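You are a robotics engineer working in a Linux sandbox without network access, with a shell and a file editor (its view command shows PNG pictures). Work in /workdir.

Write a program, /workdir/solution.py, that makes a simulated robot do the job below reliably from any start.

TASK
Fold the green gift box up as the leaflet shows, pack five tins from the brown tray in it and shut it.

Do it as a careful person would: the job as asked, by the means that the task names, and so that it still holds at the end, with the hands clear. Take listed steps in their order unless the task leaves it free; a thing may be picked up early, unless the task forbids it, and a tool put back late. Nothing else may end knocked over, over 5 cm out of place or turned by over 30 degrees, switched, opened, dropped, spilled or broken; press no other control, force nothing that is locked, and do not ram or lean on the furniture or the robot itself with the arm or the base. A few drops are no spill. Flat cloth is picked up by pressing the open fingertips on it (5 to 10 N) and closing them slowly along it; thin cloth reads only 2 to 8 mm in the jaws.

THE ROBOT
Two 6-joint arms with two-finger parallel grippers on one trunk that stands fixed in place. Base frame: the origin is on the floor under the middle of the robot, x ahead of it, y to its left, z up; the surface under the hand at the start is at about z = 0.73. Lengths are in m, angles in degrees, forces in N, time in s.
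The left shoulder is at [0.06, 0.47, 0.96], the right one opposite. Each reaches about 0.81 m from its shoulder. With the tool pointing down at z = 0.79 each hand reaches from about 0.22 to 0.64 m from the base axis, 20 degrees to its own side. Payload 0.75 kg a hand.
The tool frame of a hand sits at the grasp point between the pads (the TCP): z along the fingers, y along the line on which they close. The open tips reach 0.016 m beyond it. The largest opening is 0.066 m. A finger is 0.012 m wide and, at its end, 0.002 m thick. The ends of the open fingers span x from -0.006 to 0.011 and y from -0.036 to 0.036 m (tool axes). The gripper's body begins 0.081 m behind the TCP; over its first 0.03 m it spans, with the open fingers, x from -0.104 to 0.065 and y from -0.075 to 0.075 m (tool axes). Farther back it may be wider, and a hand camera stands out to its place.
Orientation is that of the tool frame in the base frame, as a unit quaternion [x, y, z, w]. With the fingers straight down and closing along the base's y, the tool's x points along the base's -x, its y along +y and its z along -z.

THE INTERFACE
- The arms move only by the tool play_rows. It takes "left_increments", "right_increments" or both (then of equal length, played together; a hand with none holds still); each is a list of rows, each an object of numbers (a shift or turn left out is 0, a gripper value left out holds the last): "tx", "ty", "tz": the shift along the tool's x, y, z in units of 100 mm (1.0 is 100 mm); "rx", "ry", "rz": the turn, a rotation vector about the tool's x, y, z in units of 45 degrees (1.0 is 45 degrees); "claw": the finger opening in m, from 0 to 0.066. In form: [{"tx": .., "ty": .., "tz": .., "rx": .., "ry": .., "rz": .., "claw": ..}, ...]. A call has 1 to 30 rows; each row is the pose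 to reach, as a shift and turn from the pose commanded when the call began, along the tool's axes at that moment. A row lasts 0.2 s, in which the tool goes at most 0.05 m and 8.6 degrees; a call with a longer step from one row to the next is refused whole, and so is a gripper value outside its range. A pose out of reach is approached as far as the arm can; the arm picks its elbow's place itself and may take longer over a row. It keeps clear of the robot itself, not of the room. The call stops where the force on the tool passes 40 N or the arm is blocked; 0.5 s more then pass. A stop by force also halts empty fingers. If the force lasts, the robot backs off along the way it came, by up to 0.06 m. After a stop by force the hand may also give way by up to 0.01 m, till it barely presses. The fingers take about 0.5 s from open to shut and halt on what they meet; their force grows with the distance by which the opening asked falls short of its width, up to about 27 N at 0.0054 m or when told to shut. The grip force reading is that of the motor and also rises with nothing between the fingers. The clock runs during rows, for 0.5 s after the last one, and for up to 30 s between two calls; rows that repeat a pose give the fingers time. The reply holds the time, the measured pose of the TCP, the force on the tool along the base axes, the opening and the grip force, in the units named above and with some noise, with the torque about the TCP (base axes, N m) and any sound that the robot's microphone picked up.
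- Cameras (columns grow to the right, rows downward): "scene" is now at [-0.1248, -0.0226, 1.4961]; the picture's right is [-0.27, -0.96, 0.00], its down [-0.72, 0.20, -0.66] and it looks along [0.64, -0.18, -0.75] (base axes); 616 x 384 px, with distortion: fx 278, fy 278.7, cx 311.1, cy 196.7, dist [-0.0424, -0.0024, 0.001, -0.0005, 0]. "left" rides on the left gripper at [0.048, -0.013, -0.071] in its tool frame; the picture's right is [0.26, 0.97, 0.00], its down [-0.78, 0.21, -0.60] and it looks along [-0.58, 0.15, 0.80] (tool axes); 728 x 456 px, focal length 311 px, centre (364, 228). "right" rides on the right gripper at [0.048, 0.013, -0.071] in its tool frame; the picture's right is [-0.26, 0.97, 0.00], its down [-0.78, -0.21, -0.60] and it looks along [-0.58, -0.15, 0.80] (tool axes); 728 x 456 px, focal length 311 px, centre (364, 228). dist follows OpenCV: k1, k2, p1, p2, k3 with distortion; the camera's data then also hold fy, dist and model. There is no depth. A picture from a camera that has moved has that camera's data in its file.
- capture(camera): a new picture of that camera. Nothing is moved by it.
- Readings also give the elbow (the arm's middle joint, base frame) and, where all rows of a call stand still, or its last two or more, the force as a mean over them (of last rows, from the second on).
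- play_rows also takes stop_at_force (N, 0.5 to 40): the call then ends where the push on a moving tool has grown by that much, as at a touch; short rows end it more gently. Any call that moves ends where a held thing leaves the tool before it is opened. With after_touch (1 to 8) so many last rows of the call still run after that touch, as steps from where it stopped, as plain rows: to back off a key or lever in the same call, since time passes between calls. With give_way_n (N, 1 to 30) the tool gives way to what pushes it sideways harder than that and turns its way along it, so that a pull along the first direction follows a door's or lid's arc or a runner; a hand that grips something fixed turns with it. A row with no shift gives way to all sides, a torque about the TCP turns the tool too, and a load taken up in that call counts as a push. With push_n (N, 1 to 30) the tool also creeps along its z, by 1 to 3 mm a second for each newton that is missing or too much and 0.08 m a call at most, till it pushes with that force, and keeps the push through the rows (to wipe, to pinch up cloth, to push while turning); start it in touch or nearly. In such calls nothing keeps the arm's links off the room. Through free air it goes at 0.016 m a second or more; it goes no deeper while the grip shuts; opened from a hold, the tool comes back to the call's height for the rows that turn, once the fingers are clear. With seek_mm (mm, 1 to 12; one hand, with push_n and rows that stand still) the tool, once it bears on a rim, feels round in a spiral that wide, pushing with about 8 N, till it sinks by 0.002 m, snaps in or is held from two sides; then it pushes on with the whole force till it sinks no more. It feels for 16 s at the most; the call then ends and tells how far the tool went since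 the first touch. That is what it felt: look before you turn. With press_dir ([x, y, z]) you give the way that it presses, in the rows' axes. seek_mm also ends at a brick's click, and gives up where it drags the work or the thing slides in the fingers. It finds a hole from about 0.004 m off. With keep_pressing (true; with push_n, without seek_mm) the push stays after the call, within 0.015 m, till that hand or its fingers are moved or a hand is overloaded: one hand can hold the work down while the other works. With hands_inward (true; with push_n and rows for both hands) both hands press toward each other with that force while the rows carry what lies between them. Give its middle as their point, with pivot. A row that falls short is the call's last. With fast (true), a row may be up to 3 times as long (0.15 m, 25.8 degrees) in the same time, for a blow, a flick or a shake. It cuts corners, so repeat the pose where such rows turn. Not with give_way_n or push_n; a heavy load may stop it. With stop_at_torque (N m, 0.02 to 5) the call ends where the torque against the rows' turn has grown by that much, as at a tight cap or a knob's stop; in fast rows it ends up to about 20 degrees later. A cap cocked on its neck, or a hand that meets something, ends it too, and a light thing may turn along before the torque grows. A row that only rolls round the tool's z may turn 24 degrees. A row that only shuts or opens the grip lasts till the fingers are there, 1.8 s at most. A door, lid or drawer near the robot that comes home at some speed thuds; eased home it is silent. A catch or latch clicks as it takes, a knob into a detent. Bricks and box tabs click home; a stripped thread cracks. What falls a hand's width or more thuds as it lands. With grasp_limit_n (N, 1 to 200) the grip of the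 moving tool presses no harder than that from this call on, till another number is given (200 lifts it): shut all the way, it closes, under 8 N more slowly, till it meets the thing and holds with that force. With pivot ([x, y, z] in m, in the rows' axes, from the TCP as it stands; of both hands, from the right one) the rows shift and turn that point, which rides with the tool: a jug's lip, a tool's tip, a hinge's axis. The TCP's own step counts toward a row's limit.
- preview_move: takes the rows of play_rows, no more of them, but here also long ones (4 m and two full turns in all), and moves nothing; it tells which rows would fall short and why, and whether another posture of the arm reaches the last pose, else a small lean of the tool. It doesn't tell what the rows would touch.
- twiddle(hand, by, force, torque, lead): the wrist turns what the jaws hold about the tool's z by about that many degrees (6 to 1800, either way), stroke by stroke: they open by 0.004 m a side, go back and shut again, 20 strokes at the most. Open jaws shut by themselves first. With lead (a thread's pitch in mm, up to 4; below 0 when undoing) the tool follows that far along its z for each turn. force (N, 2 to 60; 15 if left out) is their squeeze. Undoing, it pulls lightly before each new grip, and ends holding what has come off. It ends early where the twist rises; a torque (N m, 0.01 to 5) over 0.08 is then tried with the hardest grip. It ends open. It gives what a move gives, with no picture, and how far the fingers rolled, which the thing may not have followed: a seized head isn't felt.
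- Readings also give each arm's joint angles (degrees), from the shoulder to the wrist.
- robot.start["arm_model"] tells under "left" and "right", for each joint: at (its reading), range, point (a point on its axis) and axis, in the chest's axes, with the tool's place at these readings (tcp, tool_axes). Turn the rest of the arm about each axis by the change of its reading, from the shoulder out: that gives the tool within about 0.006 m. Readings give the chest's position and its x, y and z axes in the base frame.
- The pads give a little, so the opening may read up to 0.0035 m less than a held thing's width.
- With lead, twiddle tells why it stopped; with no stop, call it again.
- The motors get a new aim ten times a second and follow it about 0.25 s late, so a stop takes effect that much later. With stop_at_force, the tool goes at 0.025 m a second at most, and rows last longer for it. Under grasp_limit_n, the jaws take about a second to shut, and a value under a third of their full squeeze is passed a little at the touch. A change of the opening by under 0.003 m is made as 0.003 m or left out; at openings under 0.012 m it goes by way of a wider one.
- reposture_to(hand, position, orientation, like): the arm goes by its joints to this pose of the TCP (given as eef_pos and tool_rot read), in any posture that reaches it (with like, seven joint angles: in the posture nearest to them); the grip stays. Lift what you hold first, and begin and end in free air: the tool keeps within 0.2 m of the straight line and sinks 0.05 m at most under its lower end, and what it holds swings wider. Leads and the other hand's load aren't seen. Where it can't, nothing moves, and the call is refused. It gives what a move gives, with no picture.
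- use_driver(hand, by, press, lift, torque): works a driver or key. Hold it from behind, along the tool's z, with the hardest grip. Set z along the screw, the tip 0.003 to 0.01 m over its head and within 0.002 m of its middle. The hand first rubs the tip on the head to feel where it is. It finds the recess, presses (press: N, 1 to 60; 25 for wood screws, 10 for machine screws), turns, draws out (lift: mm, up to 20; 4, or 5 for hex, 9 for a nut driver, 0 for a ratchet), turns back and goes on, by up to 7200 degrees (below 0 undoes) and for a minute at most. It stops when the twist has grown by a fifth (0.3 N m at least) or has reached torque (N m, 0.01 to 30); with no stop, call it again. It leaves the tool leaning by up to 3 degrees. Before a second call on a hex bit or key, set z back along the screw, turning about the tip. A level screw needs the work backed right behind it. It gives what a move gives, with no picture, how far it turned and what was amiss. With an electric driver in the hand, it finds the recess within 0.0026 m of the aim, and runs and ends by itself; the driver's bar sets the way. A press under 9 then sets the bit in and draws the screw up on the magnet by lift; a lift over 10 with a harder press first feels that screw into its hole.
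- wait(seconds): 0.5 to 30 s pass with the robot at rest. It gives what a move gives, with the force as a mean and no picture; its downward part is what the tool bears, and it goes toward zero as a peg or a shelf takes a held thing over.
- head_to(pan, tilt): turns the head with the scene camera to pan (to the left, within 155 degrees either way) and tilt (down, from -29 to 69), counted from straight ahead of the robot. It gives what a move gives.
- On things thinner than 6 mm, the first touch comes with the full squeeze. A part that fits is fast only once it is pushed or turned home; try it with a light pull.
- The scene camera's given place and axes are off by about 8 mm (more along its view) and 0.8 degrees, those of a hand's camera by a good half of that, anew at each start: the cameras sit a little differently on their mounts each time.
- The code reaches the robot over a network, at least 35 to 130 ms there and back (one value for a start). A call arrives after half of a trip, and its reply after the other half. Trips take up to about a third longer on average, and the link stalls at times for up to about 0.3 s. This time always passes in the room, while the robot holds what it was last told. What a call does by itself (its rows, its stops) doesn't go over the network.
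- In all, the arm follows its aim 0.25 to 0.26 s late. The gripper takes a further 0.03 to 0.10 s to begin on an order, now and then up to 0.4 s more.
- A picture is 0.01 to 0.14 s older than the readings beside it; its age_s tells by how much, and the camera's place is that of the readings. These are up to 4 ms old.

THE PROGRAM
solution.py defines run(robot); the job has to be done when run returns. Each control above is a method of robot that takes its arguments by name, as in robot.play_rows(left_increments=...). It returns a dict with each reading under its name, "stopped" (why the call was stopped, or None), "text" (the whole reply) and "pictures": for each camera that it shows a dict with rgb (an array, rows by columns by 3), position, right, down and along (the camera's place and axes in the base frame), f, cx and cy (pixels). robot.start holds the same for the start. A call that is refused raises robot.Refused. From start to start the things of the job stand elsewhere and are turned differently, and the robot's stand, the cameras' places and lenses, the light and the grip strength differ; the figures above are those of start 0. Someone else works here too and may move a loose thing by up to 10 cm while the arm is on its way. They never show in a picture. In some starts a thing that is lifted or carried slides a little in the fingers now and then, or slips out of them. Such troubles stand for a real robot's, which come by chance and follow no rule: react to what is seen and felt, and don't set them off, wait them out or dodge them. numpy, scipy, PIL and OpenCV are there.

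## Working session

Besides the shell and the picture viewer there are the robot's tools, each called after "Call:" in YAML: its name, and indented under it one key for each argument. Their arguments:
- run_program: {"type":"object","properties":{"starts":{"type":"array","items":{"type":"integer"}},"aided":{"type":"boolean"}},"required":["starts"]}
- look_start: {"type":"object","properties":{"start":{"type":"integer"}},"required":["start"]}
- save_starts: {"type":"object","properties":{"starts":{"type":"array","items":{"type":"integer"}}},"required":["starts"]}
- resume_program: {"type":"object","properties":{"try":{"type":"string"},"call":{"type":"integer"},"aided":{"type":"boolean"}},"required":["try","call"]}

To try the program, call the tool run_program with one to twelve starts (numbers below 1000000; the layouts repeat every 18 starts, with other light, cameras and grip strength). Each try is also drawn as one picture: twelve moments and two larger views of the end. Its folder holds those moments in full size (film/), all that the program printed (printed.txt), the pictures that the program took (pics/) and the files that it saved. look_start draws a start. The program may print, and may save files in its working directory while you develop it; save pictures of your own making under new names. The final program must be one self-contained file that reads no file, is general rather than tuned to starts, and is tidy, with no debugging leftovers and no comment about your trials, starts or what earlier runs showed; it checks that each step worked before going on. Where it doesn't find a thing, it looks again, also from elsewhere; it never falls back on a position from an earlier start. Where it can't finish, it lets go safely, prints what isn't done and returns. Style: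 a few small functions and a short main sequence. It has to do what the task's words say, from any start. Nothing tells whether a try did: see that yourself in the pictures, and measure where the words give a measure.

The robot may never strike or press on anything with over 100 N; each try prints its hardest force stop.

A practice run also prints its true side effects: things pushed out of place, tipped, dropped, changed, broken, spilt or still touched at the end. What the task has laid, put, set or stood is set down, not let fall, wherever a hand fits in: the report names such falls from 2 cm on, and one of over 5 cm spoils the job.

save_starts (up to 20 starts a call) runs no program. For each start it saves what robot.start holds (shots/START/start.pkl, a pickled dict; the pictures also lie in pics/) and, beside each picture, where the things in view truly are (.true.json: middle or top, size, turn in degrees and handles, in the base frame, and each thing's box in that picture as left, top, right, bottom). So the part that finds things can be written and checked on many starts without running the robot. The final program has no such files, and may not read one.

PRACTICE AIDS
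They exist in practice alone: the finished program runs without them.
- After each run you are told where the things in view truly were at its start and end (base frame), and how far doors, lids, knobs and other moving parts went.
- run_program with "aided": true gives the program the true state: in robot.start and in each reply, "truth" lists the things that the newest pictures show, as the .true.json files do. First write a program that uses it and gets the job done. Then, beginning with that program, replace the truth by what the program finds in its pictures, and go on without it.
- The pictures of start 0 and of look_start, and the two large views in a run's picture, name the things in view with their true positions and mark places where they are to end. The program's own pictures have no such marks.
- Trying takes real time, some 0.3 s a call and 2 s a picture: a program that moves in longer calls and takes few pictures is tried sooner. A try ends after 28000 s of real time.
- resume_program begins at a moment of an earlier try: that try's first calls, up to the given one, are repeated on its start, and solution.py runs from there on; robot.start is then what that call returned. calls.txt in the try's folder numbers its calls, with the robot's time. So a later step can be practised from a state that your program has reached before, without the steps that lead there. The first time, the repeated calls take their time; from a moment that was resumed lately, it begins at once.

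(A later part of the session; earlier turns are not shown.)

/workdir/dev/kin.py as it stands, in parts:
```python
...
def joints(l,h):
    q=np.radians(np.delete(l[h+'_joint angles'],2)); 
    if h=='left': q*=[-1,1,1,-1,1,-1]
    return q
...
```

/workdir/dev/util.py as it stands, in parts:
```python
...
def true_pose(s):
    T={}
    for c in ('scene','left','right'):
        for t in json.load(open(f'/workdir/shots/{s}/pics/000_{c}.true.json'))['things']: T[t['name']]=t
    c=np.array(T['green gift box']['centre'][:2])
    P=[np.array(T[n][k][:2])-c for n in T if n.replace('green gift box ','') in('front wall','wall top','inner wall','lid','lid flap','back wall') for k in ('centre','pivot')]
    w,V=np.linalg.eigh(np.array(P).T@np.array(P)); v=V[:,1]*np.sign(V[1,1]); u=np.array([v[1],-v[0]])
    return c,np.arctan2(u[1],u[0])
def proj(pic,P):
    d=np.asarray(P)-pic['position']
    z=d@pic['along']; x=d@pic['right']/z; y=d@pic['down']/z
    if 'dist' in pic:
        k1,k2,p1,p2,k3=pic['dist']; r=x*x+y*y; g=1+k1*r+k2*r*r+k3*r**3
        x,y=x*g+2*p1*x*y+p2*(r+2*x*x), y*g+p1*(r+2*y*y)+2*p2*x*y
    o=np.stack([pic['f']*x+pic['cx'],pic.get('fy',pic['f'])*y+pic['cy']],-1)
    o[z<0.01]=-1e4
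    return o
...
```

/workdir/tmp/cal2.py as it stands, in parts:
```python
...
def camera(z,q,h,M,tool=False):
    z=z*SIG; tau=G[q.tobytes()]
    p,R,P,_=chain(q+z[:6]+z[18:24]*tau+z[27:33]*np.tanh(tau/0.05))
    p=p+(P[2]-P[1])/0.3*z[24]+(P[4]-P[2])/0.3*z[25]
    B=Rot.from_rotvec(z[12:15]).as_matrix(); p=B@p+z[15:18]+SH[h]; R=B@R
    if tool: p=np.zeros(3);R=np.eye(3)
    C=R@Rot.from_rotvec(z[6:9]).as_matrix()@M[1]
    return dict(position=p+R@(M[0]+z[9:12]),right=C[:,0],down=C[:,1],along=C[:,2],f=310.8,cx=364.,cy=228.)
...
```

View /workdir/tmp/a.jpg

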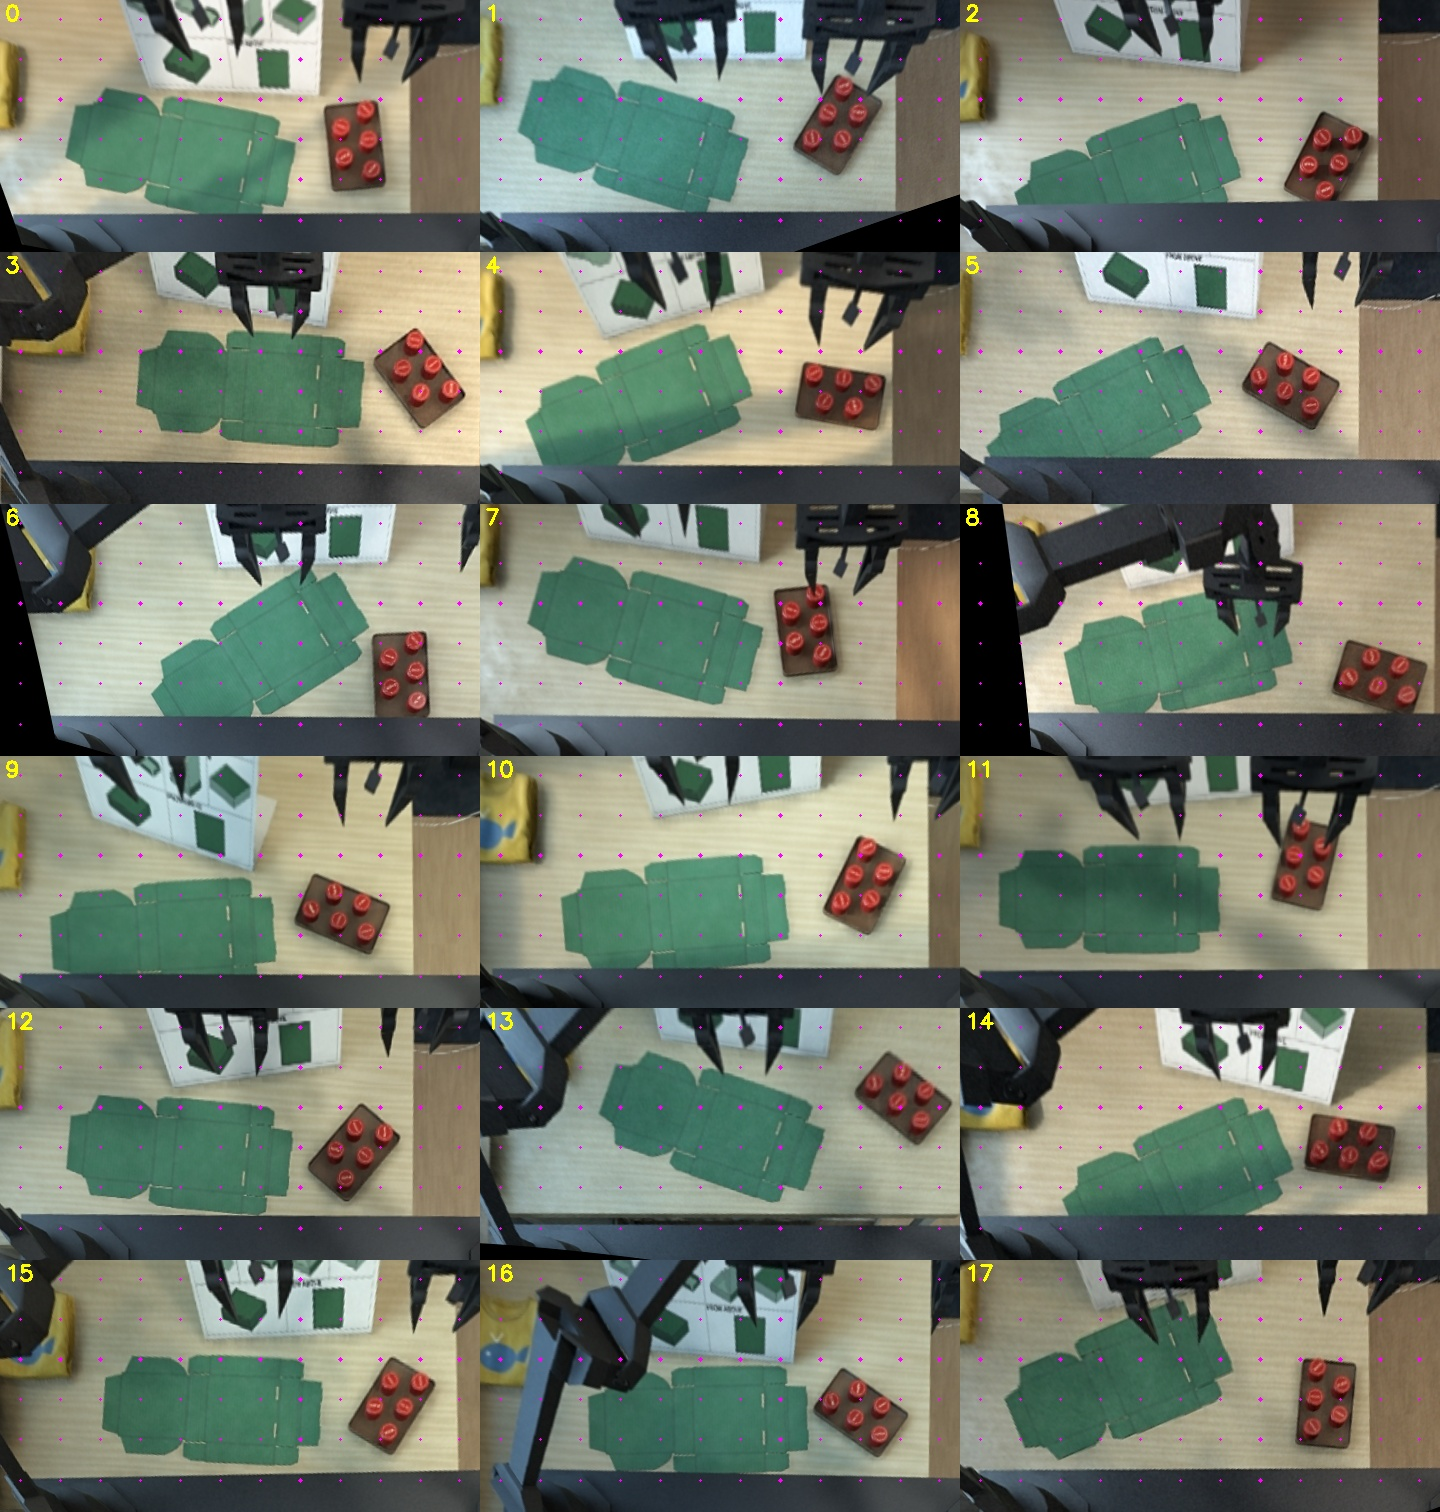

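```bash
cd /workdir && mkdir -p src && cat > src/a_core.py <<'E'
"""Folds a mailer box, packs five tins into it and shuts it.

Lengths are in mm and angles in degrees; joint angles alone are in radians. Poses are 4x4 matrices.
A hand's pose is that of the point midway between the ends of its fingers.
"""
import cv2
import numpy as np
from scipy.ndimage import map_coordinates
from scipy.spatial.transform import Rotation

TABLE = 730.0
DEG = np.pi / 180


class Failed(Exception):
    """A step of the job could not be done."""


# ---------------------------------------------------------------- geometry

def shift(x=0.0, y=0.0, z=0.0):
    pose = np.eye(4)
    pose[:3, 3] = x, y, z
    return pose


def turn(x=0.0, y=0.0, z=0.0):
    pose = np.eye(4)
    pose[:3, :3] = cv2.Rodrigues(np.array([x, y, z]) * DEG)[0]
    return pose


def nudge(six):
    return shift(*six[:3]) @ turn(*six[3:])


inv = np.linalg.inv
norm = np.linalg.norm


def apply(pose, points):
    return np.asarray(points, float) @ pose[:3, :3].T + pose[:3, 3]


def between(a, b):
    """Shift and rotation vector that lead from pose a to pose b, in the outer axes."""
    return np.r_[b[:3, 3] - a[:3, 3], Rotation.from_matrix(b[:3, :3] @ a[:3, :3].T).as_rotvec() / DEG]


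def blend(a, b, share):
    step = between(a, b) * share
    pose = turn(*step[3:]) @ a
    pose[:3, 3] = a[:3, 3] + step[:3]
    return pose


def steps(a, b, mm, degrees):
    step = between(a, b)
    return max(1, int(np.ceil(max(norm(step[:3]) / mm, norm(step[3:]) / degrees))))


# ---------------------------------------------------------------- the arms

LINKS = [(0, 0, 0), (59.55, 0, 300), (0, 0, 200), (0, 0, 100), (0, 0, 105), (0, 0, 95)]
AXES = [2, 1, 1, 2, 1, 2]
MASSES = np.array([0, 1.0, 0.32, 0.41, 0.12, 0.75])
LIMITS = np.array([[-175, -104, 2, -175, -105, -175], [175, 70, 178, 175, 126, 175]]) * DEG
FINGER_ENDS = shift(3, 0, 16)
# Spread of an arm's errors: joint zeros, sag per load, link lengths, its stand, its camera's mount.
ARM_SPREAD = np.r_[np.array([1, 0.7, 0.7, 2.5, 2, 3]) * DEG, np.array([0.01, 0.04, 0.08, 0.3, 0.2, 1]) * DEG,
                   1.5, 1.5, 10, 10, 4, 0.5, 0.5, 1, 5, 5, 8, 0.5, 0.5, 0.5]


def chain(q, stretch=(0, 0)):
    """Hand pose, joint places and joint axes, counted from the shoulder."""
    axes, places, rot, at = [], [], np.eye(3), np.zeros(3)
    for angle, axis, link, extra in zip(q, AXES, LINKS, (0, *stretch, 0, 0, 0)):
        c, s = np.cos(angle), np.sin(angle)
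        axes.append(rot[:, axis])
        places.append(at)
        rot = rot @ ([[c, -s, 0], [s, c, 0], [0, 0, 1]] if axis == 2 else [[c, 0, s], [0, 1, 0], [-s, 0, c]])
        at = at + rot @ link + rot[:, 2] * extra
    pose = shift(*at)
    pose[:3, :3] = rot
    return pose @ FINGER_ENDS, np.array(places), np.array(axes)


def jacobian(q):
    pose, places, axes = chain(q)
    return np.vstack([np.cross(axes, pose[:3, 3] - places).T, axes.T / DEG])


def weight_torques(q):
    _, places, axes = chain(q)
    middles = (places + np.vstack([places[1:], places[5]])) / 2
    levers = np.cumsum((middles * MASSES[:, None])[::-1], 0)[::-1] - places * np.cumsum(MASSES[::-1])[::-1, None]
    return 9.81e-3 * (levers[:, 0] * axes[:, 1] - levers[:, 1] * axes[:, 0])


class Arm:
    """One arm, with a model of its errors and of how its soft joints trail their aims."""

    def __init__(self, name, reading):
        self.name = name
        self.side = 1 if name == "left" else -1
        self.shoulder = shift(60, 470 * self.side, 960)
        self.errors = np.zeros(len(ARM_SPREAD))
        self.read(reading)
        self.aim = self.nominal(self.q)
        self.claw = self.width
        self.way = np.zeros(6)
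        self.mount = shift(44.8, -12.8 * self.side, -86.7) @ turn(z=165.1 * self.side) @ turn(y=36.64) @ turn(z=-90)
        # Lag of each joint, in degrees, per term of lag_terms; refined by a Kalman filter as the arm moves.
        self.lag = np.array([[0, 0, 0.18, 0], [0, -0.06, 0.1, 0.11], [0, 0.03, 0.15, 0.11],
                             [0, 0, 0.25, 0], [0, 0, 0.23, 0], [0, 0, 0.22, 0]])
        self.lag_spread = np.array([np.diag(s) ** 2 for s in (
            [0.1, 0, 0.05, 0], [0.2, 0.06, 0.1, 0.03], [0.2, 0.1, 0.1, 0.04],
            [0.3, 1, 0.06, 0.1], [0.3, 1, 0.06, 0.1], [0.3, 1, 0.06, 0])])

    def read(self, reading):
        """Takes the joints from the reading, refined by the more finely given tool pose."""
        flip = -self.side
        q = np.delete(reading[self.name + "_joint angles"], 2) * DEG * [flip, 1, 1, flip, 1, flip]
        tool = shift(*np.multiply(reading[self.name + "_eef_pos"], 1000))
        tool[:3, :3] = Rotation.from_quat(reading[self.name + "_tool_rot"]).as_matrix()
        miss = between(self.nominal(q), tool @ FINGER_ENDS)
        self.q = q + np.linalg.lstsq(np.vstack([jacobian(q), np.eye(6) * 2 / DEG]), np.r_[miss, np.zeros(6)])[0]
        self.width = reading[self.name + "_width"] * 1000

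    def nominal(self, q):
        return self.shoulder @ chain(q)[0]

    def pose(self, q=None, errors=None):
        """Where the hand truly is."""
        q = self.q if q is None else q
        e = self.errors if errors is None else errors
        return self.shoulder @ nudge(e[14:20]) @ chain(q + e[:6] + e[6:12] * weight_torques(q), e[12:14])[0]

    def camera_mount(self, errors=None):
        e = self.errors if errors is None else errors
        return shift(*e[20:23]) @ self.mount @ turn(*e[23:])

    def solve(self, pose, q=None):
        """Joints that put the hand at the pose, the nearest to q; None where there are none."""
        wanted = pose
        for _ in range(5):
            q = self.solve_nominal(wanted, q)
            wanted = pose @ inv(self.pose(q)) @ self.nominal(q)
        inside = np.all((q > LIMITS[0] + 2 * DEG) & (q < LIMITS[1] - 2 * DEG))
        return q if inside and norm(between(self.pose(q), pose)) < 1 else None

    def solve_nominal(self, pose, near):
        local = inv(self.shoulder) @ pose @ inv(FINGER_ENDS)
        x, y, z = apply(local, (0, 0, -200))
        upper, crook = np.hypot(59.55, 300), np.arctan2(59.55, 300)
        span = min(norm([x, y, z]), 600)
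        q = np.zeros(6)
        q[0] = np.arctan2(y, x)
        q[1] = np.arctan2(np.hypot(x, y), z) - np.arccos((upper**2 + span**2 - 300**2) / (2 * upper * span)) - crook
        q[2] = np.arccos((span**2 - upper**2 - 300**2) / (600 * upper)) + crook
        wrist = chain(q)[0][:3, :3].T @ local[:3, :3]
        q[3:] = np.arctan2(wrist[1, 2], wrist[0, 2]), np.arccos(wrist[2, 2]), np.arctan2(wrist[2, 1], -wrist[2, 0])
        other = np.r_[q[:3], q[3] - np.pi * np.sign(q[3]), -q[4], q[5] - np.pi * np.sign(q[5])]
        return min(q, other, key=lambda joints: abs(joints[3] - (0 if near is None else near[3])))

    @staticmethod
    def lag_terms(q, way):
        load = weight_torques(q)
        return np.stack([np.ones(6), load, way, way * abs(load)], 1)

    def aims(self, path):
        """The poses to command so that the joints come to follow the path."""
        aims, last = [], self.q
        for q in path:
            self.way = np.clip(self.way + (q - last) / (0.05 * DEG), -1, 1)
            aims.append(self.nominal(q + (self.lag * self.lag_terms(q, self.way)).sum(1) * DEG))
            last = q
        return aims

    def learn(self, before):
        """Learns the lag from the joints that have just moved freely."""
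        lags = (self.solve_nominal(self.aim, self.q) - self.q) / DEG
        for j, terms in enumerate(self.lag_terms(self.q, self.way)):
            if (self.q[j] - before[j]) * self.way[j] > 0.15 * DEG and abs(lags[j]) < 4:
                self.lag_spread[j][0, 0] += 0.05**2
                gain = self.lag_spread[j] @ terms / (terms @ self.lag_spread[j] @ terms + 0.2**2)
                self.lag[j] += gain * (lags[j] - self.lag[j] @ terms)
                self.lag_spread[j] -= np.outer(gain, terms @ self.lag_spread[j])


class Rig:
    """The robot: both arms and the cameras."""

    def __init__(self, robot):
        self.robot = robot
        self.left, self.right = self.arms = Arm("left", robot.start), Arm("right", robot.start)
        self.head_errors = np.zeros(6)

    def play(self, arm, path, claws=None, free=True, **options):
        """Leads the arm along a path of joint angles, one a row."""
        rows, last = [], arm.aim
        for aim, claw in zip(arm.aims(path), claws or [arm.claw] * len(path)):
            count = steps(last, aim, 44, 8.3)
            rows += [(blend(last, aim, (i + 1) / count), claw) for i in range(count)]
            last = aim
        before = arm.q
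        for first in range(0, len(rows), 30):
            part = rows[first:first + 30]
            moves = [between(np.eye(4), FINGER_ENDS @ inv(arm.aim) @ aim @ inv(FINGER_ENDS)) for aim, _ in part]
            increments = [dict(zip(("tx", "ty", "tz", "rx", "ry", "rz", "claw"),
                                   map(float, np.r_[move[:3] / 100, move[3:] / 45, min(claw / 1000, 0.066)])))
                          for move, (_, claw) in zip(moves, part)]
            self.reply = self.robot.play_rows(**{arm.name + "_increments": increments}, **options)
            arm.aim, arm.claw = part[-1]
            for each in self.arms:
                each.read(self.reply)
            if self.reply["stopped"]:
                arm.aim = arm.nominal(arm.q)
                raise Failed(f"the {arm.name} arm was stopped: {self.reply['stopped']}")
        if free:
            arm.learn(before)

    def move(self, arm, *poses, claw=None, pace=8, free=True, **options):
        """Moves the hand straight from pose to pose, pace mm a row. A pose may be a pair with an opening."""
        path, claws, q, last = [], [], arm.q, arm.pose()
        opening = arm.claw if claw is None else claw
        for pose in poses:
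            pose, wanted = pose if isinstance(pose, tuple) else (pose, opening)
            count = steps(last, pose, pace, min(pace * 0.75, 6))
            for share in np.arange(1, count + 1) / count:
                q = arm.solve(blend(last, pose, share), q)
                if q is None:
                    raise Failed(f"the {arm.name} hand cannot reach {pose[:3, 3].round()}")
                path.append(q)
                claws.append(opening + (wanted - opening) * share)
            last, opening = pose, wanted
        self.play(arm, path, claws, free, **options)

    def swing(self, arm, pose, claw=None):
        """Moves the hand through free air, by its joints."""
        goal = arm.solve(pose)
        if goal is None:
            raise Failed(f"the {arm.name} hand cannot reach {pose[:3, 3].round()}")
        count = max(steps(arm.pose(), pose, 35, 7), int(abs(goal - arm.q).max() / DEG / 7))
        path = list(np.linspace(arm.q, goal, count + 1)[1:]) + [goal]
        self.play(arm, path, [arm.claw if claw is None else claw] * len(path))

    def settle(self, arm, pose, within=0.9, tries=6):
        """Corrects the hand until it rests at the pose."""
        for _ in range(tries):
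            if norm(between(arm.pose(), pose)[:3]) < within:
                return
            self.play(arm, [arm.solve(pose, arm.q)] * 2)

    def look(self, arm=None):
        """A picture from that arm's camera, or else from the head's."""
        name = arm.name if arm else "scene"
        view = View(self.robot.capture(camera=name)["pictures"][name])
        view.pose = arm.pose() @ arm.camera_mount() if arm else view.pose @ nudge(self.head_errors)
        return view


E
cat > src/b_vision.py <<'E'
# ---------------------------------------------------------------- pictures

class View:
    """A picture with its camera."""

    def __init__(self, picture):
        self.rgb = cv2.GaussianBlur(np.asarray(picture["rgb"], np.float32), (0, 0), 0.8)
        self.pose = shift(*np.multiply(picture["position"], 1000))
        self.pose[:3, :3] = Rotation.from_matrix(np.c_[picture["right"], picture["down"], picture["along"]]).as_matrix()
        self.focal = np.array([picture["f"], picture.get("fy", picture["f"])])
        self.centre = np.array([picture["cx"], picture["cy"]]) - 0.5
        self.dist = np.array(picture.get("dist", np.zeros(5)), float)
        r, g, b = self.rgb.transpose(2, 0, 1)
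        self.green = np.clip(np.minimum((g - r) / (g + r + 12) / 0.2, (g - b) / (g + b + 12) / 0.04 + 0.3), 0, 1)

    def project(self, points, pose=None):
        local = apply(inv(self.pose if pose is None else pose), points)
        flat = np.clip(local[..., :2] / np.maximum(local[..., 2:], 1), -1.5, 1.5)
        square = (flat**2).sum(-1, keepdims=True)
        k1, k2, p1, p2, k3 = self.dist
        radial = 1 + square * (k1 + square * (k2 + square * k3)) + 2 * (flat @ [p2, p1])[..., None]
        return (flat * radial + square * [p2, p1]) * self.focal + self.centre

    def sample(self, image, pixels):
        return map_coordinates(image, [pixels[..., 1], pixels[..., 0]], order=1, cval=np.nan)

    def from_above(self, image, xs, ys, z):
        """The image as a map of the level plane at height z; rows go with x and columns with y."""
        pixels = self.project(np.stack(np.meshgrid(xs, ys, [z], indexing="ij"), -1)[:, :, 0]).astype(np.float32)
        return cv2.remap(image.astype(np.float32), pixels[..., 0], pixels[..., 1], cv2.INTER_LINEAR)

    def find_edges(self, points, along, reach, pose=None, dark=False):
        """Looks across the given edges for the border of the green card, or of a dark finger.

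        The card lies to the right of the way along. Gives which were found, their pixels and their normals.
        """
        pixels = self.project(points, pose)
        normals = (self.project(points + along * 0.1, pose) - pixels)[:, ::-1] * [-1, 1]
        normals /= norm(normals, axis=1, keepdims=True) + 1e-12
        offsets = np.arange(-reach - 3, reach + 3.1, 0.5)
        lines = pixels[:, None] + normals[:, None] * offsets[:, None]
        r, g, green = (self.sample(image, lines) for image in (self.rgb[..., 0], self.rgb[..., 1], self.green))
        if dark:
            rise, fits = np.gradient(g, axis=1), g[:, 10:] > 1.3 * g[:, :-10]
        else:
            rise = np.gradient(r - g, axis=1)
            fits = (green[:, :-10] > 0.6) & (green[:, 10:] < 0.35) & (r[:, 10:] > 1.2 * r[:, :-10])
        rise = np.nan_to_num(rise).clip(0)
        score = rise[:, 5:-5] * fits * np.exp(-0.5 * (offsets[5:-5] / reach) ** 2)
        weights = rise**2 * (abs(offsets - offsets[5:-5][score.argmax(1), None]) < 2.6) + 1e-12
        offset = weights @ offsets / weights.sum(1) + 0.2
        return score.max(1) > 0.5, pixels + normals * offset[:, None], normals


def fit(model, guess, spread, reaches, start=None):
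    """Adjusts parameters until the model's edges lie on those in the pictures.

    model(parameters) lists (view, camera pose, edge points, edge directions, dark).
    Gives the parameters and, for each entry of that list, which points were found close by.
    """
    guess, spread = np.asarray(guess, float), np.asarray(spread, float)
    x = np.zeros(len(guess)) if start is None else (start - guess) / spread

    def misses(x):
        return [((view.project(points, pose) - pixels) * normals).sum(1)
                for (view, pose, points, _, _), (_, pixels, normals) in zip(model(guess + x * spread), found)]

    for reach in reaches:
        found = [view.find_edges(points, along, reach, pose, dark)
                 for view, pose, points, along, dark in model(guess + x * spread)]
        seen = np.concatenate([each[0] for each in found])
        miss = np.concatenate(misses(x))[seen]
        slopes = np.array([(np.concatenate(misses(x + 1e-3 * e))[seen] - miss) / 1e-3 for e in np.eye(len(x))])
        step = np.zeros(len(x))
        for scale in reach * np.array([1, 0.5, 0.3, 0.2, 0.2, 0.2]):
            weighted = slopes / (1 + ((miss + step @ slopes) / scale) ** 2) / max(1, reach / 4) ** 2
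            step = -np.linalg.solve(weighted @ slopes.T + np.eye(len(x)), weighted @ miss + x)
        x = x + step
    return guess + x * spread, [each[0] & (abs(miss) < 1.2) for each, miss in zip(found, misses(x))]


def edge_points(corners, gap=4.0, closed=True):
    """Points along the longer sides of a polygon, with the sides' directions."""
    corners = np.asarray(corners, float)
    points, along = [np.zeros((0, 3))], [np.zeros((0, 3))]
    for a, b in list(zip(corners, np.roll(corners, -1, 0)))[:None if closed else -1]:
        length = norm(b - a)
        if length > 9:
            points.append(a + np.linspace(2.5, length - 2.5, int(length / gap))[:, None] * (b - a) / length)
            along.append(np.tile((b - a) / length, (len(points[-1]), 1)))
    return np.vstack(points), np.vstack(along)


def join(parts):
    return tuple(np.vstack(each) for each in zip(*parts))


def mirrored(half):
    return half + [(-u, v) for u, v in half[::-1]]


# The flat blank, from the middle of its bottom: u across it, v towards the lid.
CARD = 3.0
OUTLINE = mirrored([(30, -196), (31, -199), (64, -199), (65, -196), (80.4, -196), (83.3, -148.5), (89, -148),
                    (124, -148), (134, -128), (134, -89), (136, -89), (136, 89), (134, 89), (134, 125), (124, 145),
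                    (90, 145), (82.9, 146.3), (99.1, 154.8), (112.4, 171.9), (123.5, 193.2), (123.5, 290.8),
                    (82.8, 306.7), (82.3, 314), (76.8, 314), (65.2, 355.2)])
SLOTS = [[(u, -83), (u + 36, -83), (u + 36, -87.3), (u, -87.3)] for u in (30, -66)]
BLANK_EDGES = join(edge_points([(u, v, CARD) for u, v in polygon]) for polygon in (OUTLINE, *SLOTS))
FINGER = np.array([(-19.4, 36.9, -40), (-5, 32.85, 0), (5, 32.85, 0), (5, 35, 0), (11, 48.1, -30)])
FINGER_EDGES = join(edge_points(corners, 1.5, closed=False) for corners in (FINGER[::-1], FINGER * [1, -1, 1]))


def on_table(x, y, yaw):
    return shift(x, y, TABLE) @ turn(z=yaw)


def search_blank(view):
    """Rough x, y and yaw of the flat blank, and the share of it that shows."""
    cell = 5.0
    xs, ys = np.arange(-250, 1050, cell), np.arange(-800, 1000, cell)
    light = np.clip((view.rgb[..., 0] - 70) / 30, 0, 1)
    chart = view.from_above(view.green - (1 - view.green) * light, xs, ys, TABLE + CARD)
    best = (0, None)
    for yaw in range(-180, 180, 3):
        corners = apply(turn(z=yaw), [(u, v, 0) for u, v in OUTLINE])[:, 1::-1] / cell + 80
        shape = cv2.fillPoly(np.zeros((161, 161), np.float32), [corners.round().astype(np.int32)], 1)
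        scores = cv2.matchTemplate(chart, 2 * shape - cv2.dilate(shape, np.ones((9, 9))), cv2.TM_CCORR) / shape.sum()
        i, j = np.unravel_index(scores.argmax(), scores.shape)
        best = max(best, (scores[i, j], (xs[i + 80], ys[j + 80], yaw)), key=lambda each: each[0])
    return best[::-1]


def find_blank(rig):
    """Finds the blank with the head's camera, and that camera's errors by it."""
    view = rig.look()
    place, share = search_blank(view)
    if share < 0.5:
        return None

    def model(x):
        return [(view, inv(on_table(*x[:3])) @ view.pose @ nudge(x[3:]), *BLANK_EDGES, False)]

    x, _ = fit(model, np.r_[place, np.zeros(6)], [50, 50, 20, 4, 4, 8, 0.5, 0.5, 0.5], (10, 6, 4, 3, 3))
    rig.head_errors += x[3:]
    return x[:3]


def calibrate(arm, shots, place):
    """Fits the arm's errors to its pictures of the blank and of its own open fingers."""
    fingers = View({**shots[0][2], "rgb": np.mean([view.rgb for _, view, _ in shots], 0)})

    def tips(x):
        return [(fingers, arm.camera_mount(np.r_[np.zeros(20), x]), *FINGER_EDGES, True)]

    def model(errors):
        mount = arm.camera_mount(errors)
        return tips(errors[20:]) + [(view, inv(on_table(*place)) @ arm.pose(q, errors) @ mount, *BLANK_EDGES, False)
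                                    for q, view, _ in shots]

    mount, _ = fit(tips, np.zeros(6), ARM_SPREAD[20:], (70, 70, 50, 30, 20, 10, 5))
    arm.errors, found = fit(model, np.zeros(len(ARM_SPREAD)), ARM_SPREAD, (60, 50, 35, 20, 12, 6, 4, 3),
                            np.r_[np.zeros(20), mount])
    return [int(each.sum()) for each in found]


E
cat > tmp/t1.py <<'E'
import sys,time; sys.path.insert(0,'dev')
exec(open('src/a_core.py').read()+open('src/b_vision.py').read())
from util import true_pose
import pickle
np.set_printoptions(suppress=True,linewidth=200,precision=2)
for s in range(18):
    d=pickle.load(open(f'shots/{s}/start.pkl','rb'))
    class R:
        start=d
        def capture(s,camera): return d
    rig=Rig(R()); t=time.time(); pl=find_blank(rig); c,a=true_pose(s)
    o=[]
    for arm in rig.arms:
        f=View(d['pictures'][arm.name]); m,ok=fit(lambda x:[(f,arm.camera_mount(np.r_[np.zeros(20),x]),*FINGER_EDGES,True)],np.zeros(6),ARM_SPREAD[20:],(70,70,50,30,20,10,5,3)); o+=[m[:3].round(1),int(ok[0].sum())]
    print(s,search_blank(rig.look())[1].round(2),pl-np.r_[c*1000,a/DEG],*o,round(time.time()-t,1))
for s in (15,3):
    log=pickle.load(open(f'runs/003_start{s}/log.pkl','rb')); c,a=true_pose(s)
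    for h in('left','right'):
        sh=[]
        for cc,r,l in log:
            if cc==h: arm=Arm(h,l); sh.append((arm.q,View(r['pictures'][h]),r['pictures'][h]))
        Q=[arm.solve(shift(x,y,740)@turn(x=-arm.side*tl)@turn(z=yw)@turn(y=180)) for x in(270,470) for y in((50,250,450) if h=='left' else (-200,0,100)) for tl in(0,35) for yw in(-90,0,90)]; Q=[q for q in Q if q is not None]
        ref=None
        for sub in (sh[:15],sh[:7],sh[7:14],sh[10:15]):
            t=time.time(); n=calibrate(arm,sub,np.r_[c*1000,a/DEG]); P=[arm.pose(q) for q in Q]
            if ref is None: ref=P
            e=np.array([between(a_,b_) for a_,b_ in zip(ref,P)]); print(s,h,n[:8],round(time.time()-t,1),np.sqrt((e**2).mean(0)),abs(e).max(0)[:3])
E
python3 tmp/t1.py
```

```text
0 1.12 [-5.84  5.68  0.34] [ 8.5 -0.6 -4.2] 112 [-7.7 -1.  13.3] 109 0.9
1 1.07 [-4.91  2.13  0.17] [ 1.7 -2.6 -3.2] 112 [0.4 1.2 1.5] 108 0.8
2 0.76 [7.97 2.48 0.43] [-0.7 -1.2  2.9] 94 [ 1.6  0.1 -0.6] 105 0.7
3 1.12 [-13.71 -13.53  -0.81] [-10.6  -0.   11.9] 112 [ 0.5  1.  -3.5] 84 0.8
4 1.11 [-10.59   0.69  -0.08] [-1.8 -0.7  3.4] 112 [-8.  -0.4  5.6] 111 0.8
5 0.95 [  8.29 -13.04  -0.36] [-2.7  6.   9.3] 112 [-6.6 -6.2  5.5] 102 0.8
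6 1.05 [ -9.12 -16.15  -0.48] [-6.5  0.2 10.3] 112 [-4.4 -2.7 -0.6] 108 0.7
7 1.19 [-12.14 -11.52  -0.48] [ 2.7 -0.9  0.2] 110 [-5.3  1.9 -1. ] 98 0.7
8 1.04 [-2.49  1.39 -0.18] [ 6.   0.2 -5.3] 112 [-0.7  2.3  5.9] 101 0.7
9 0.98 [-12.13  -7.27  -0.03] [-1.4 -3.6  8.3] 112 [-2.   1.4  1.1] 107 0.7
10 1.1 [-9.81  4.35  0.46] [-4.  -0.5 -2. ] 112 [ 1.1 -1.3 -3.2] 104 0.7
11 1.16 [-9.01  8.03  0.5 ] [ 6.4 -3.2 -7.3] 112 [-1.4  3.7 -7. ] 112 0.7
12 1.13 [-2.43 -2.34 -0.12] [-1.  -2.1  4.2] 111 [ 1.1 -3.5 -5. ] 102 0.7
13 1.11 [-8.28 -9.03 -0.4 ] [ 1.3  2.  -2.6] 112 [ 4.9  0.2 -3.3] 99 0.7
14 0.92 [-4.52 10.86  0.44] [-2.3 -0.1  3. ] 111 [-4.1 -1.1 -1.2] 105 0.7
15 1.16 [-8.27 -0.08  0.89] [ 4.8 -1.1 -0.4] 112 [  1.5  -1.6 -10.6] 112 0.8
16 1.03 [-0.77 -6.44 -0.96] [-2.6 -2.4 -5. ] 112 [-1.2 -0.1 -3.6] 107 0.8
17 1.14 [-4.65  0.9   0.33] [ 2.7 -0.9  4.2] 112 [ 5.1  3.8 -1.1] 105 0.8
15 left [112, 164, 143, 223, 196, 285, 222, 205] 1.9 [0. 0. 0. 0. 0. 0.] [0. 0. 0.]
15 left [112, 164, 143, 223, 196, 285, 224, 205] 0.9 [0.91 0.33 0.26 0.07 0.08 0.12] [1.66 1.   0.45]
15 left [112, 268, 203, 250, 250, 257, 202, 210] 0.9 [1.46 0.68 0.67 0.09 0.13 0.02] [2.86 1.35 1.15]
15 left [112, 250, 259, 200, 210, 241] 0.7 [1.14 0.64 0.33 0.15 0.07 0.08] [2.07 0.98 0.56]
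15 right [112, 262, 241, 142, 239, 248, 240, 189] 1.9 [0. 0. 0. 0. 0. 0.] [0. 0. 0.]
15 right [112, 262, 242, 142, 240, 248, 240, 189] 0.9 [0.51 0.28 0.1  0.03 0.04 0.01] [0.74 0.43 0.17]
15 right [109, 207, 268, 237, 224, 252, 185, 192] 0.9 [0.79 0.93 0.5  0.09 0.12 0.05] [1.23 1.59 0.7 ]
15 right [112, 222, 249, 185, 192, 240] 0.7 [0.91 0.99 0.43 0.11 0.05 0.01] [1.44 1.43 0.79]
3 left [112, 173, 190, 241, 197, 196, 219, 187] 1.9 [0. 0. 0. 0. 0. 0.] [0. 0. 0.]
3 left [112, 173, 190, 241, 197, 196, 219, 187] 1.0 [1.62 0.59 1.01 0.03 0.08 0.04] [2.84 1.02 1.36]
3 left [112, 219, 240, 199, 175, 100, 190, 122] 1.0 [0.16 0.34 0.27 0.08 0.02 0.02] [0.28 0.75 0.51]
3 left [112, 175, 99, 191, 122, 192] 0.7 [0.3  0.41 0.26 0.02 0.06 0.05] [0.45 1.04 0.41]
3 right [112, 150, 233, 182, 230, 260, 268, 144] 1.8 [0. 0. 0. 0. 0. 0.] [0. 0. 0.]
3 right [112, 151, 233, 182, 230, 261, 268, 144] 0.9 [0.24 0.6  0.3  0.11 0.1  0.02] [0.46 1.13 0.61]
3 right [112, 232, 238, 239, 207, 219, 296, 162] 0.9 [0.67 0.27 0.4  0.03 0.04 0.03] [0.89 0.43 0.64]
3 right [112, 208, 219, 296, 162, 253] 0.6 [0.79 0.6  0.68 0.05 0.03 0.02] [1.39 1.02 1.01]
```

```bash
cd /workdir && cat > src/c_setup.py <<'E'
# ---------------------------------------------------------------- getting ready

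def hand(x, y, z, yaw, lean_x=0.0, lean_y=0.0):
    """A hand that points down, its camera facing yaw, its wrist leaning so many degrees towards +x and +y."""
    return shift(x, y, z) @ turn(-lean_y, lean_x) @ turn(z=yaw) @ turn(y=180)


def park(rig, arm):
    rig.swing(arm, hand(330, 560 * arm.side, 1020, -30 * arm.side))


def learn_arm(rig, arm, place):
    """Looks at the blank from several postures and learns the arm's errors from that."""
    shots = []
    for v, yaw, lean_x, lean_y, height in ((60, 10, 0, 5, 250), (0, 60, -20, 30, 150), (120, 110, 15, 20, 200),
                                           (-60, 150, 20, 35, 170), (-90, 90, 0, 45, 130), (-40, 40, 20, 10, 140),
                                           (200, -10, -15, -15, 170), (220, -60, 0, -5, 220), (0, -20, 0, 30, 190)):
        for extra in range(0, 50, 5):
            target = apply(on_table(*place), (0, v if arm.side > 0 else v / 3 - 80, 0))
            pose = hand(*target, -yaw * arm.side, lean_x, (lean_y + extra) * arm.side)
            pose = pose @ shift(z=height / pose[2, 2])
            pose[0, 3] = np.clip(pose[0, 3], 290, 400)
            if arm.solve(shift(10, -10 * arm.side) @ pose) is not None:
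                rig.swing(arm, pose, claw=66)
                arm.read(rig.robot.wait(seconds=0.5))
                picture = rig.robot.capture(camera=arm.name)["pictures"][arm.name]
                shots.append((arm.q, View(picture), picture))
                break
    return calibrate(arm, shots, place)


E
cat > dev/harness.py <<'E'
import pickle as _pk, base64 as _b64, traceback as _tb
np.set_printoptions(suppress=True,linewidth=200,precision=1)
class Spy:
    def __init__(s,r): s.r=r; s.n=0; s.start=r.start; s.Refused=r.Refused; s.truth={}; s.pics=[]; s.tag=''; s.trace=[]
    def __getattr__(s,k):
        f=getattr(s.r,k)
        def g(**kw):
            r=f(**kw); s.n+=1
            if 'time' in r: s.t=r['time']
            for line in r['text'].split('\n'):
                if any(w in line.lower() for w in('sound','heard','click','thud','short')): print('   !!',s.n,line[:200])
            if k=='capture':
                s.truth={t['name'].replace('green gift box','').strip() or 'box':t for t in r.get('truth') or []}
                c=kw['camera']; p=r['pictures'][c]; name=f'v{s.n:04d}_{c}_{s.tag}'
                cv2.imwrite(name+'.jpg',np.asarray(p['rgb'])[...,::-1],[1,95])
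                rig=G.get('rig'); arm={'left':rig.left,'right':rig.right}.get(c)
                v=View({**p,'rgb':np.zeros((4,4,3))})
                s.pics.append((name,{a:b for a,b in p.items() if a!='rgb'},arm.pose()@arm.camera_mount() if arm else v.pose@nudge(rig.head_errors),r.get('truth'),[(a.pose(),a.width) for a in rig.arms]))
            return r
        return g
G={}
def mark(name,**extra):
    rig=G['rig']; G.update(extra)
    st=dict(arms=[a.__dict__ for a in rig.arms],rig={k:v for k,v in rig.__dict__.items() if k not in('robot','left','right','arms','reply')},G={k:(('obj',type(v).__name__,{a:b for a,b in v.__dict__.items() if b is not rig}) if type(v).__name__ in('Box','Room') else v) for k,v in G.items() if k!='rig'},n=rig.robot.n)
    _pk.dump(st,open(f'state_{name}.pkl','wb')); print('MARK',name,'call',rig.robot.n,'t',getattr(rig.robot,'t',0))
def snap(tag,*cams):
    rig=G['rig']; rig.robot.tag=tag; T={}
    for c in cams or ('scene',): rig.robot.capture(camera=c); T.update(rig.robot.truth)
    rig.robot.tag=''
    ab=lambda k:''.join(w[0] for w in k.split()).upper()
    print(rig.robot.n,tag,T.get('box',{}).get('centre'),T.get('box',{}).get('yaw'),T.get('box',{}).get('tilt'),' '.join(f"{ab(k)}={t['now']:.0f}" for k,t in sorted(T.items()) if abs(t.get('now',0))>0.5))
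    return T
def where(arm,B,tag=''):
    p=inv(B)@arm.pose(); e=between(arm.nominal(arm.q),arm.aim)
    print('   ',tag,arm.name,p[:3,3],'z',np.round(p[:3,2]*100),'w',round(arm.width,1),'aim-',e[:3],'F',G['rig'].reply[arm.name+'_contact_force'],'grip',G['rig'].reply[arm.name+'_finger_force'])
def run(robot):
    spy=Spy(robot); rig=G['rig']=Rig(spy)
    if STATE:
        st=_pk.loads(_b64.b64decode(STATE))
        for a,d in zip(rig.arms,st['arms']): a.__dict__.update(d)
        rig.__dict__.update(st['rig']); spy.n=st['n']; rig.reply=robot.start
        for k,v in st['G'].items():
            if isinstance(v,tuple) and len(v)==3 and isinstance(v[0],str) and v[0]=='obj':
                o=object.__new__(globals()[v[1]]); o.__dict__.update(v[2]); v=o
            G[k]=v
    try: experiment(rig)
    except Exception: print(_tb.format_exc()[-1500:])
    _pk.dump(spy.pics,open('pics.pkl','wb'))
    print(' '*1500)
E
cat > mk.py <<'E'
import sys,glob,base64,pickle
src=''.join(open(f).read() for f in sorted(glob.glob('/workdir/src/*.py')))
if len(sys.argv)>1:
    st=''
    if len(sys.argv)>2:
        d=glob.glob(f'/workdir/runs/{int(sys.argv[2].split("_")[0]):03d}_'+('start'+sys.argv[2].split('_')[1] if '_' in sys.argv[2] else '*'))[0]; b=open(f'{d}/state_{sys.argv[3]}.pkl','rb').read(); st=base64.b64encode(b).decode(); print('resume',d.split('/')[-1],pickle.loads(b)['n'])
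    src+=f'STATE={st!r}\n'+open('/workdir/dev/harness.py').read()+open(f'/workdir/dev/{sys.argv[1]}.py').read()
open('/workdir/solution.py','w').write(src.rstrip()+'\n'); compile(src,'solution.py','exec')
E
cat > dev/x1.py <<'E'
def experiment(rig):
    for a in rig.arms: park(rig,a)
    rig.robot.head_to(pan=12,tilt=52)
    place=find_blank(rig); print(place)
    for a in rig.arms[::-1]:
        print(learn_arm(rig,a,place),a.errors/ARM_SPREAD); print((a.lag*100).round().tolist())
        if a.side<0: park(rig,a)
    B=on_table(*place); L,R=rig.arms
    rig.swing(R,B@hand(-60,-150,90,90,0,-55)); rig.move(R,B@hand(-80,-130,50,90,0,-60))
    mark('cal',place=place)
    H=B@shift(-86.5,0,0)
    def pinch(a,phi,w,press=6):
        return (H@shift(a,0,3-press)@turn(y=phi)@shift(-w/2)@turn(z=-90)@turn(y=180),w)
    rig.swing(L,pinch(12,-2.2,66,-60)[0]); rig.move(L,pinch(12,-2.2,66,-6)); where(L,H); rig.settle(L,pinch(12,-2.2,66,-6)[0]); where(L,H)
    for p in (0,3,6,9):
        rig.move(L,pinch(12,-2.2,66,p),pace=3,free=False); where(L,H,f'p{p}')
    snap('down','right','left')
    rig.move(L,pinch(10,-2.2,59,9),pace=3,free=False); where(L,H); snap('sq','right','left')
    for a,phi,w in ((7.5,10,56),(5,22,53),(3,38,50)):
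        rig.move(L,pinch(a,phi,w,9)[0],claw=w,pace=8,free=False); where(L,H); snap(f'r{phi}','right')
    rig.move(L,pinch(3,38,62,9),free=False); where(L,H); snap('open','right','left')
    rig.robot.wait(seconds=5); snap('later','right')
E
python3 mk.py x1
```

```text
(no output)
```

Call:
run_program:
  starts: [15]
  aided: true

```text
start 15: the program ran to its end; ended at 124 s after 89 calls; force stops 0; side effects: tea box is still touched; picture: runs/005_start15/film.png
truly, at the start (base frame, m): green gift box middle [0.392, 0.157, 0.731], turned -4.0 degrees; tin middle [0.371, -0.242, 0.749], turned 58.0 degrees; green gift box inside top [0.392, 0.159, 0.733], turned -4.0 degrees; tin middle [0.374, -0.171, 0.749], turned 83.0 degrees; tin middle [0.435, -0.209, 0.749], turned 33.0 degrees; tin middle [0.311, -0.203, 0.749], turned 108.0 degrees; tin middle [0.432, -0.281, 0.749], turned 8.0 degrees; brown tray middle [0.388, -0.216, 0.737], turned 58.0 degrees; green gift box front wall middle [0.383, 0.041, 0.731], turned to -0.0 degrees (shut 90.0, open 0.0); green gift box wall top middle [0.381, 0.012, 0.731], turned to -0.0 degrees (shut 90.0, open 0.0); green gift box left front ear middle [0.272, 0.048, 0.731], turned to -0.0 degrees (shut 90.0, open 0.0); green gift box inner wall middle [0.379, -0.015, 0.731], turned to 0.0 degrees (shut 90.0, open 0.0); green gift box left side middle [0.28, 0.165, 0.731], turned to 0.0 degrees (shut 90.0, open 0.0); green gift box right front ear middle [0.495, 0.032, 0.731], turned to -0.0 degrees (shut 90.0, open 0.0); green gift box right side middle [0.503, 0.149, 0.731], turned to 0.0 degrees (shut 90.0, open 0.0); green gift box back wall middle [0.4, 0.274, 0.731], turned to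 -0.0 degrees (shut 90.0, open 0.0)
truly, at the end (base frame, m): green gift box middle [0.396, 0.156, 0.731], turned -3.0 degrees; green gift box inside top [0.396, 0.157, 0.733], turned -3.0 degrees; tin middle [0.374, -0.171, 0.749], turned 83.0 degrees; tin middle [0.435, -0.209, 0.749], turned 33.0 degrees; tin middle [0.311, -0.203, 0.749], turned 108.0 degrees; green gift box left side middle [0.285, 0.162, 0.735], turned to 8.2 degrees (shut 90.0, open 0.0); green gift box left front ear middle [0.279, 0.045, 0.735], turned to 0.0 degrees (shut 90.0, open 0.0); green gift box wall top middle [0.388, 0.011, 0.732], turned to -0.0 degrees (shut 90.0, open 0.0); green gift box front wall middle [0.39, 0.039, 0.732], turned to 0.0 degrees (shut 90.0, open 0.0); green gift box inner wall middle [0.387, -0.017, 0.732], turned to -0.0 degrees (shut 90.0, open 0.0); green gift box left back ear middle [0.292, 0.278, 0.735], turned to 0.0 degrees (shut 90.0, open 0.0); green gift box back wall middle [0.403, 0.272, 0.732], turned to 0.0 degrees (shut 90.0, open 0.0); green gift box right front ear middle [0.501, 0.032, 0.732], turned to 0.0 degrees (shut 90.0, open 0.0); green gift box right side middle [0.508, 0.149, 0.732], turned to 0.0 degrees (shut 90.0, open 0.0); green gift box left lid wing middle [0.308, 0.393, 0.732], turned to 0.0 degrees (shut 90.0, open 0.0); green gift box right back ear middle [0.514, 0.266, 0.732], turned to 0.0 degrees (shut 90.0, open 0.0)
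truly, parts that move: green gift box front wall turns from 90 (shut) to 0 (open) degrees: -0 at the start, -0 to -0 on the way, 0 at the end; green gift box wall top turns from 90 (shut) to 0 (open) degrees: -0 at the start, -0 to -0 on the way, -0 at the end; green gift box left front ear turns from 90 (shut) to 0 (open) degrees: -0 at the start, -0 to -0 on the way, 0 at the end; green gift box inner wall turns from 90 (shut) to 0 (open) degrees: 0 at the start, 0 to 0 on the way, -0 at the end; green gift box left side turns from 90 (shut) to 0 (open) degrees: 0 at the start, 0 to 28 on the way, 8.2 at the end; green gift box right front ear turns from 90 (shut) to 0 (open) degrees: -0 at the start, -0 to -0 on the way, 0 at the end; green gift box right side turns from 90 (shut) to 0 (open) degrees: 0 at the start, 0 to 0 on the way, 0 at the end; green gift box back wall turns from 90 (shut) to 0 (open) degrees: -0 at the start, -0 to -0 on the way, 0 at the end
.7  1.4 -9.4] F [-6.2, 9.7, 21.7] grip 0.0
    p9 left [-19.   -0.8   1.3] z [   4.   -0. -100.] w 66.0 aim- [ -3.4   0.8 -12.1] F [-8.0, 13.8, 24.8] grip 0.1
75 down [0.392, 0.157, 0.731] -4.0 0 
     left [-17.8  -1.8   1.3] z [   5.   -0. -100.] w 61.4 aim- [ -1.2   2.3 -11.7] F [-11.2, 14.0, 23.8] grip 6.5
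78 sq [0.392, 0.156, 0.731] -4.0 0 
     left [-16.7  -3.2   7.8] z [-16.  -1. -99.] w 57.2 aim- [ -3.5   5.1 -12.2] F [-7.8, 9.0, 21.4] grip 5.0
80 r10 [0.394, 0.156, 0.731] -3.0 0 LS=14
     left [-14.9  -3.2  13.6] z [-36.  -1. -93.] w 56.2 aim- [ -4.7   5.2 -13.1] F [-7.6, 8.5, 22.1] grip 10.5
82 r22 [0.394, 0.156, 0.731] -3.0 0 LS=28
     left [-10.6  -3.5  18.5] z [-60.  -2. -80.] w 48.5 aim- [ -6.1   5.8 -12.9] F [-2.9, 3.7, 19.5] grip 0.1
84 r38 [0.396, 0.156, 0.731] -3.0 0 LS=8
     left [-15.2  -3.5  22.1] z [-61.  -2. -79.] w 60.2 aim- [ -9.8   8.4 -15.4] F [8.5, -5.7, 17.9] grip 0.0
87 open [0.396, 0.156, 0.731] -3.0 0 LS=8
89 later [0.396, 0.156, 0.731] -3.0 0 LS=8
```

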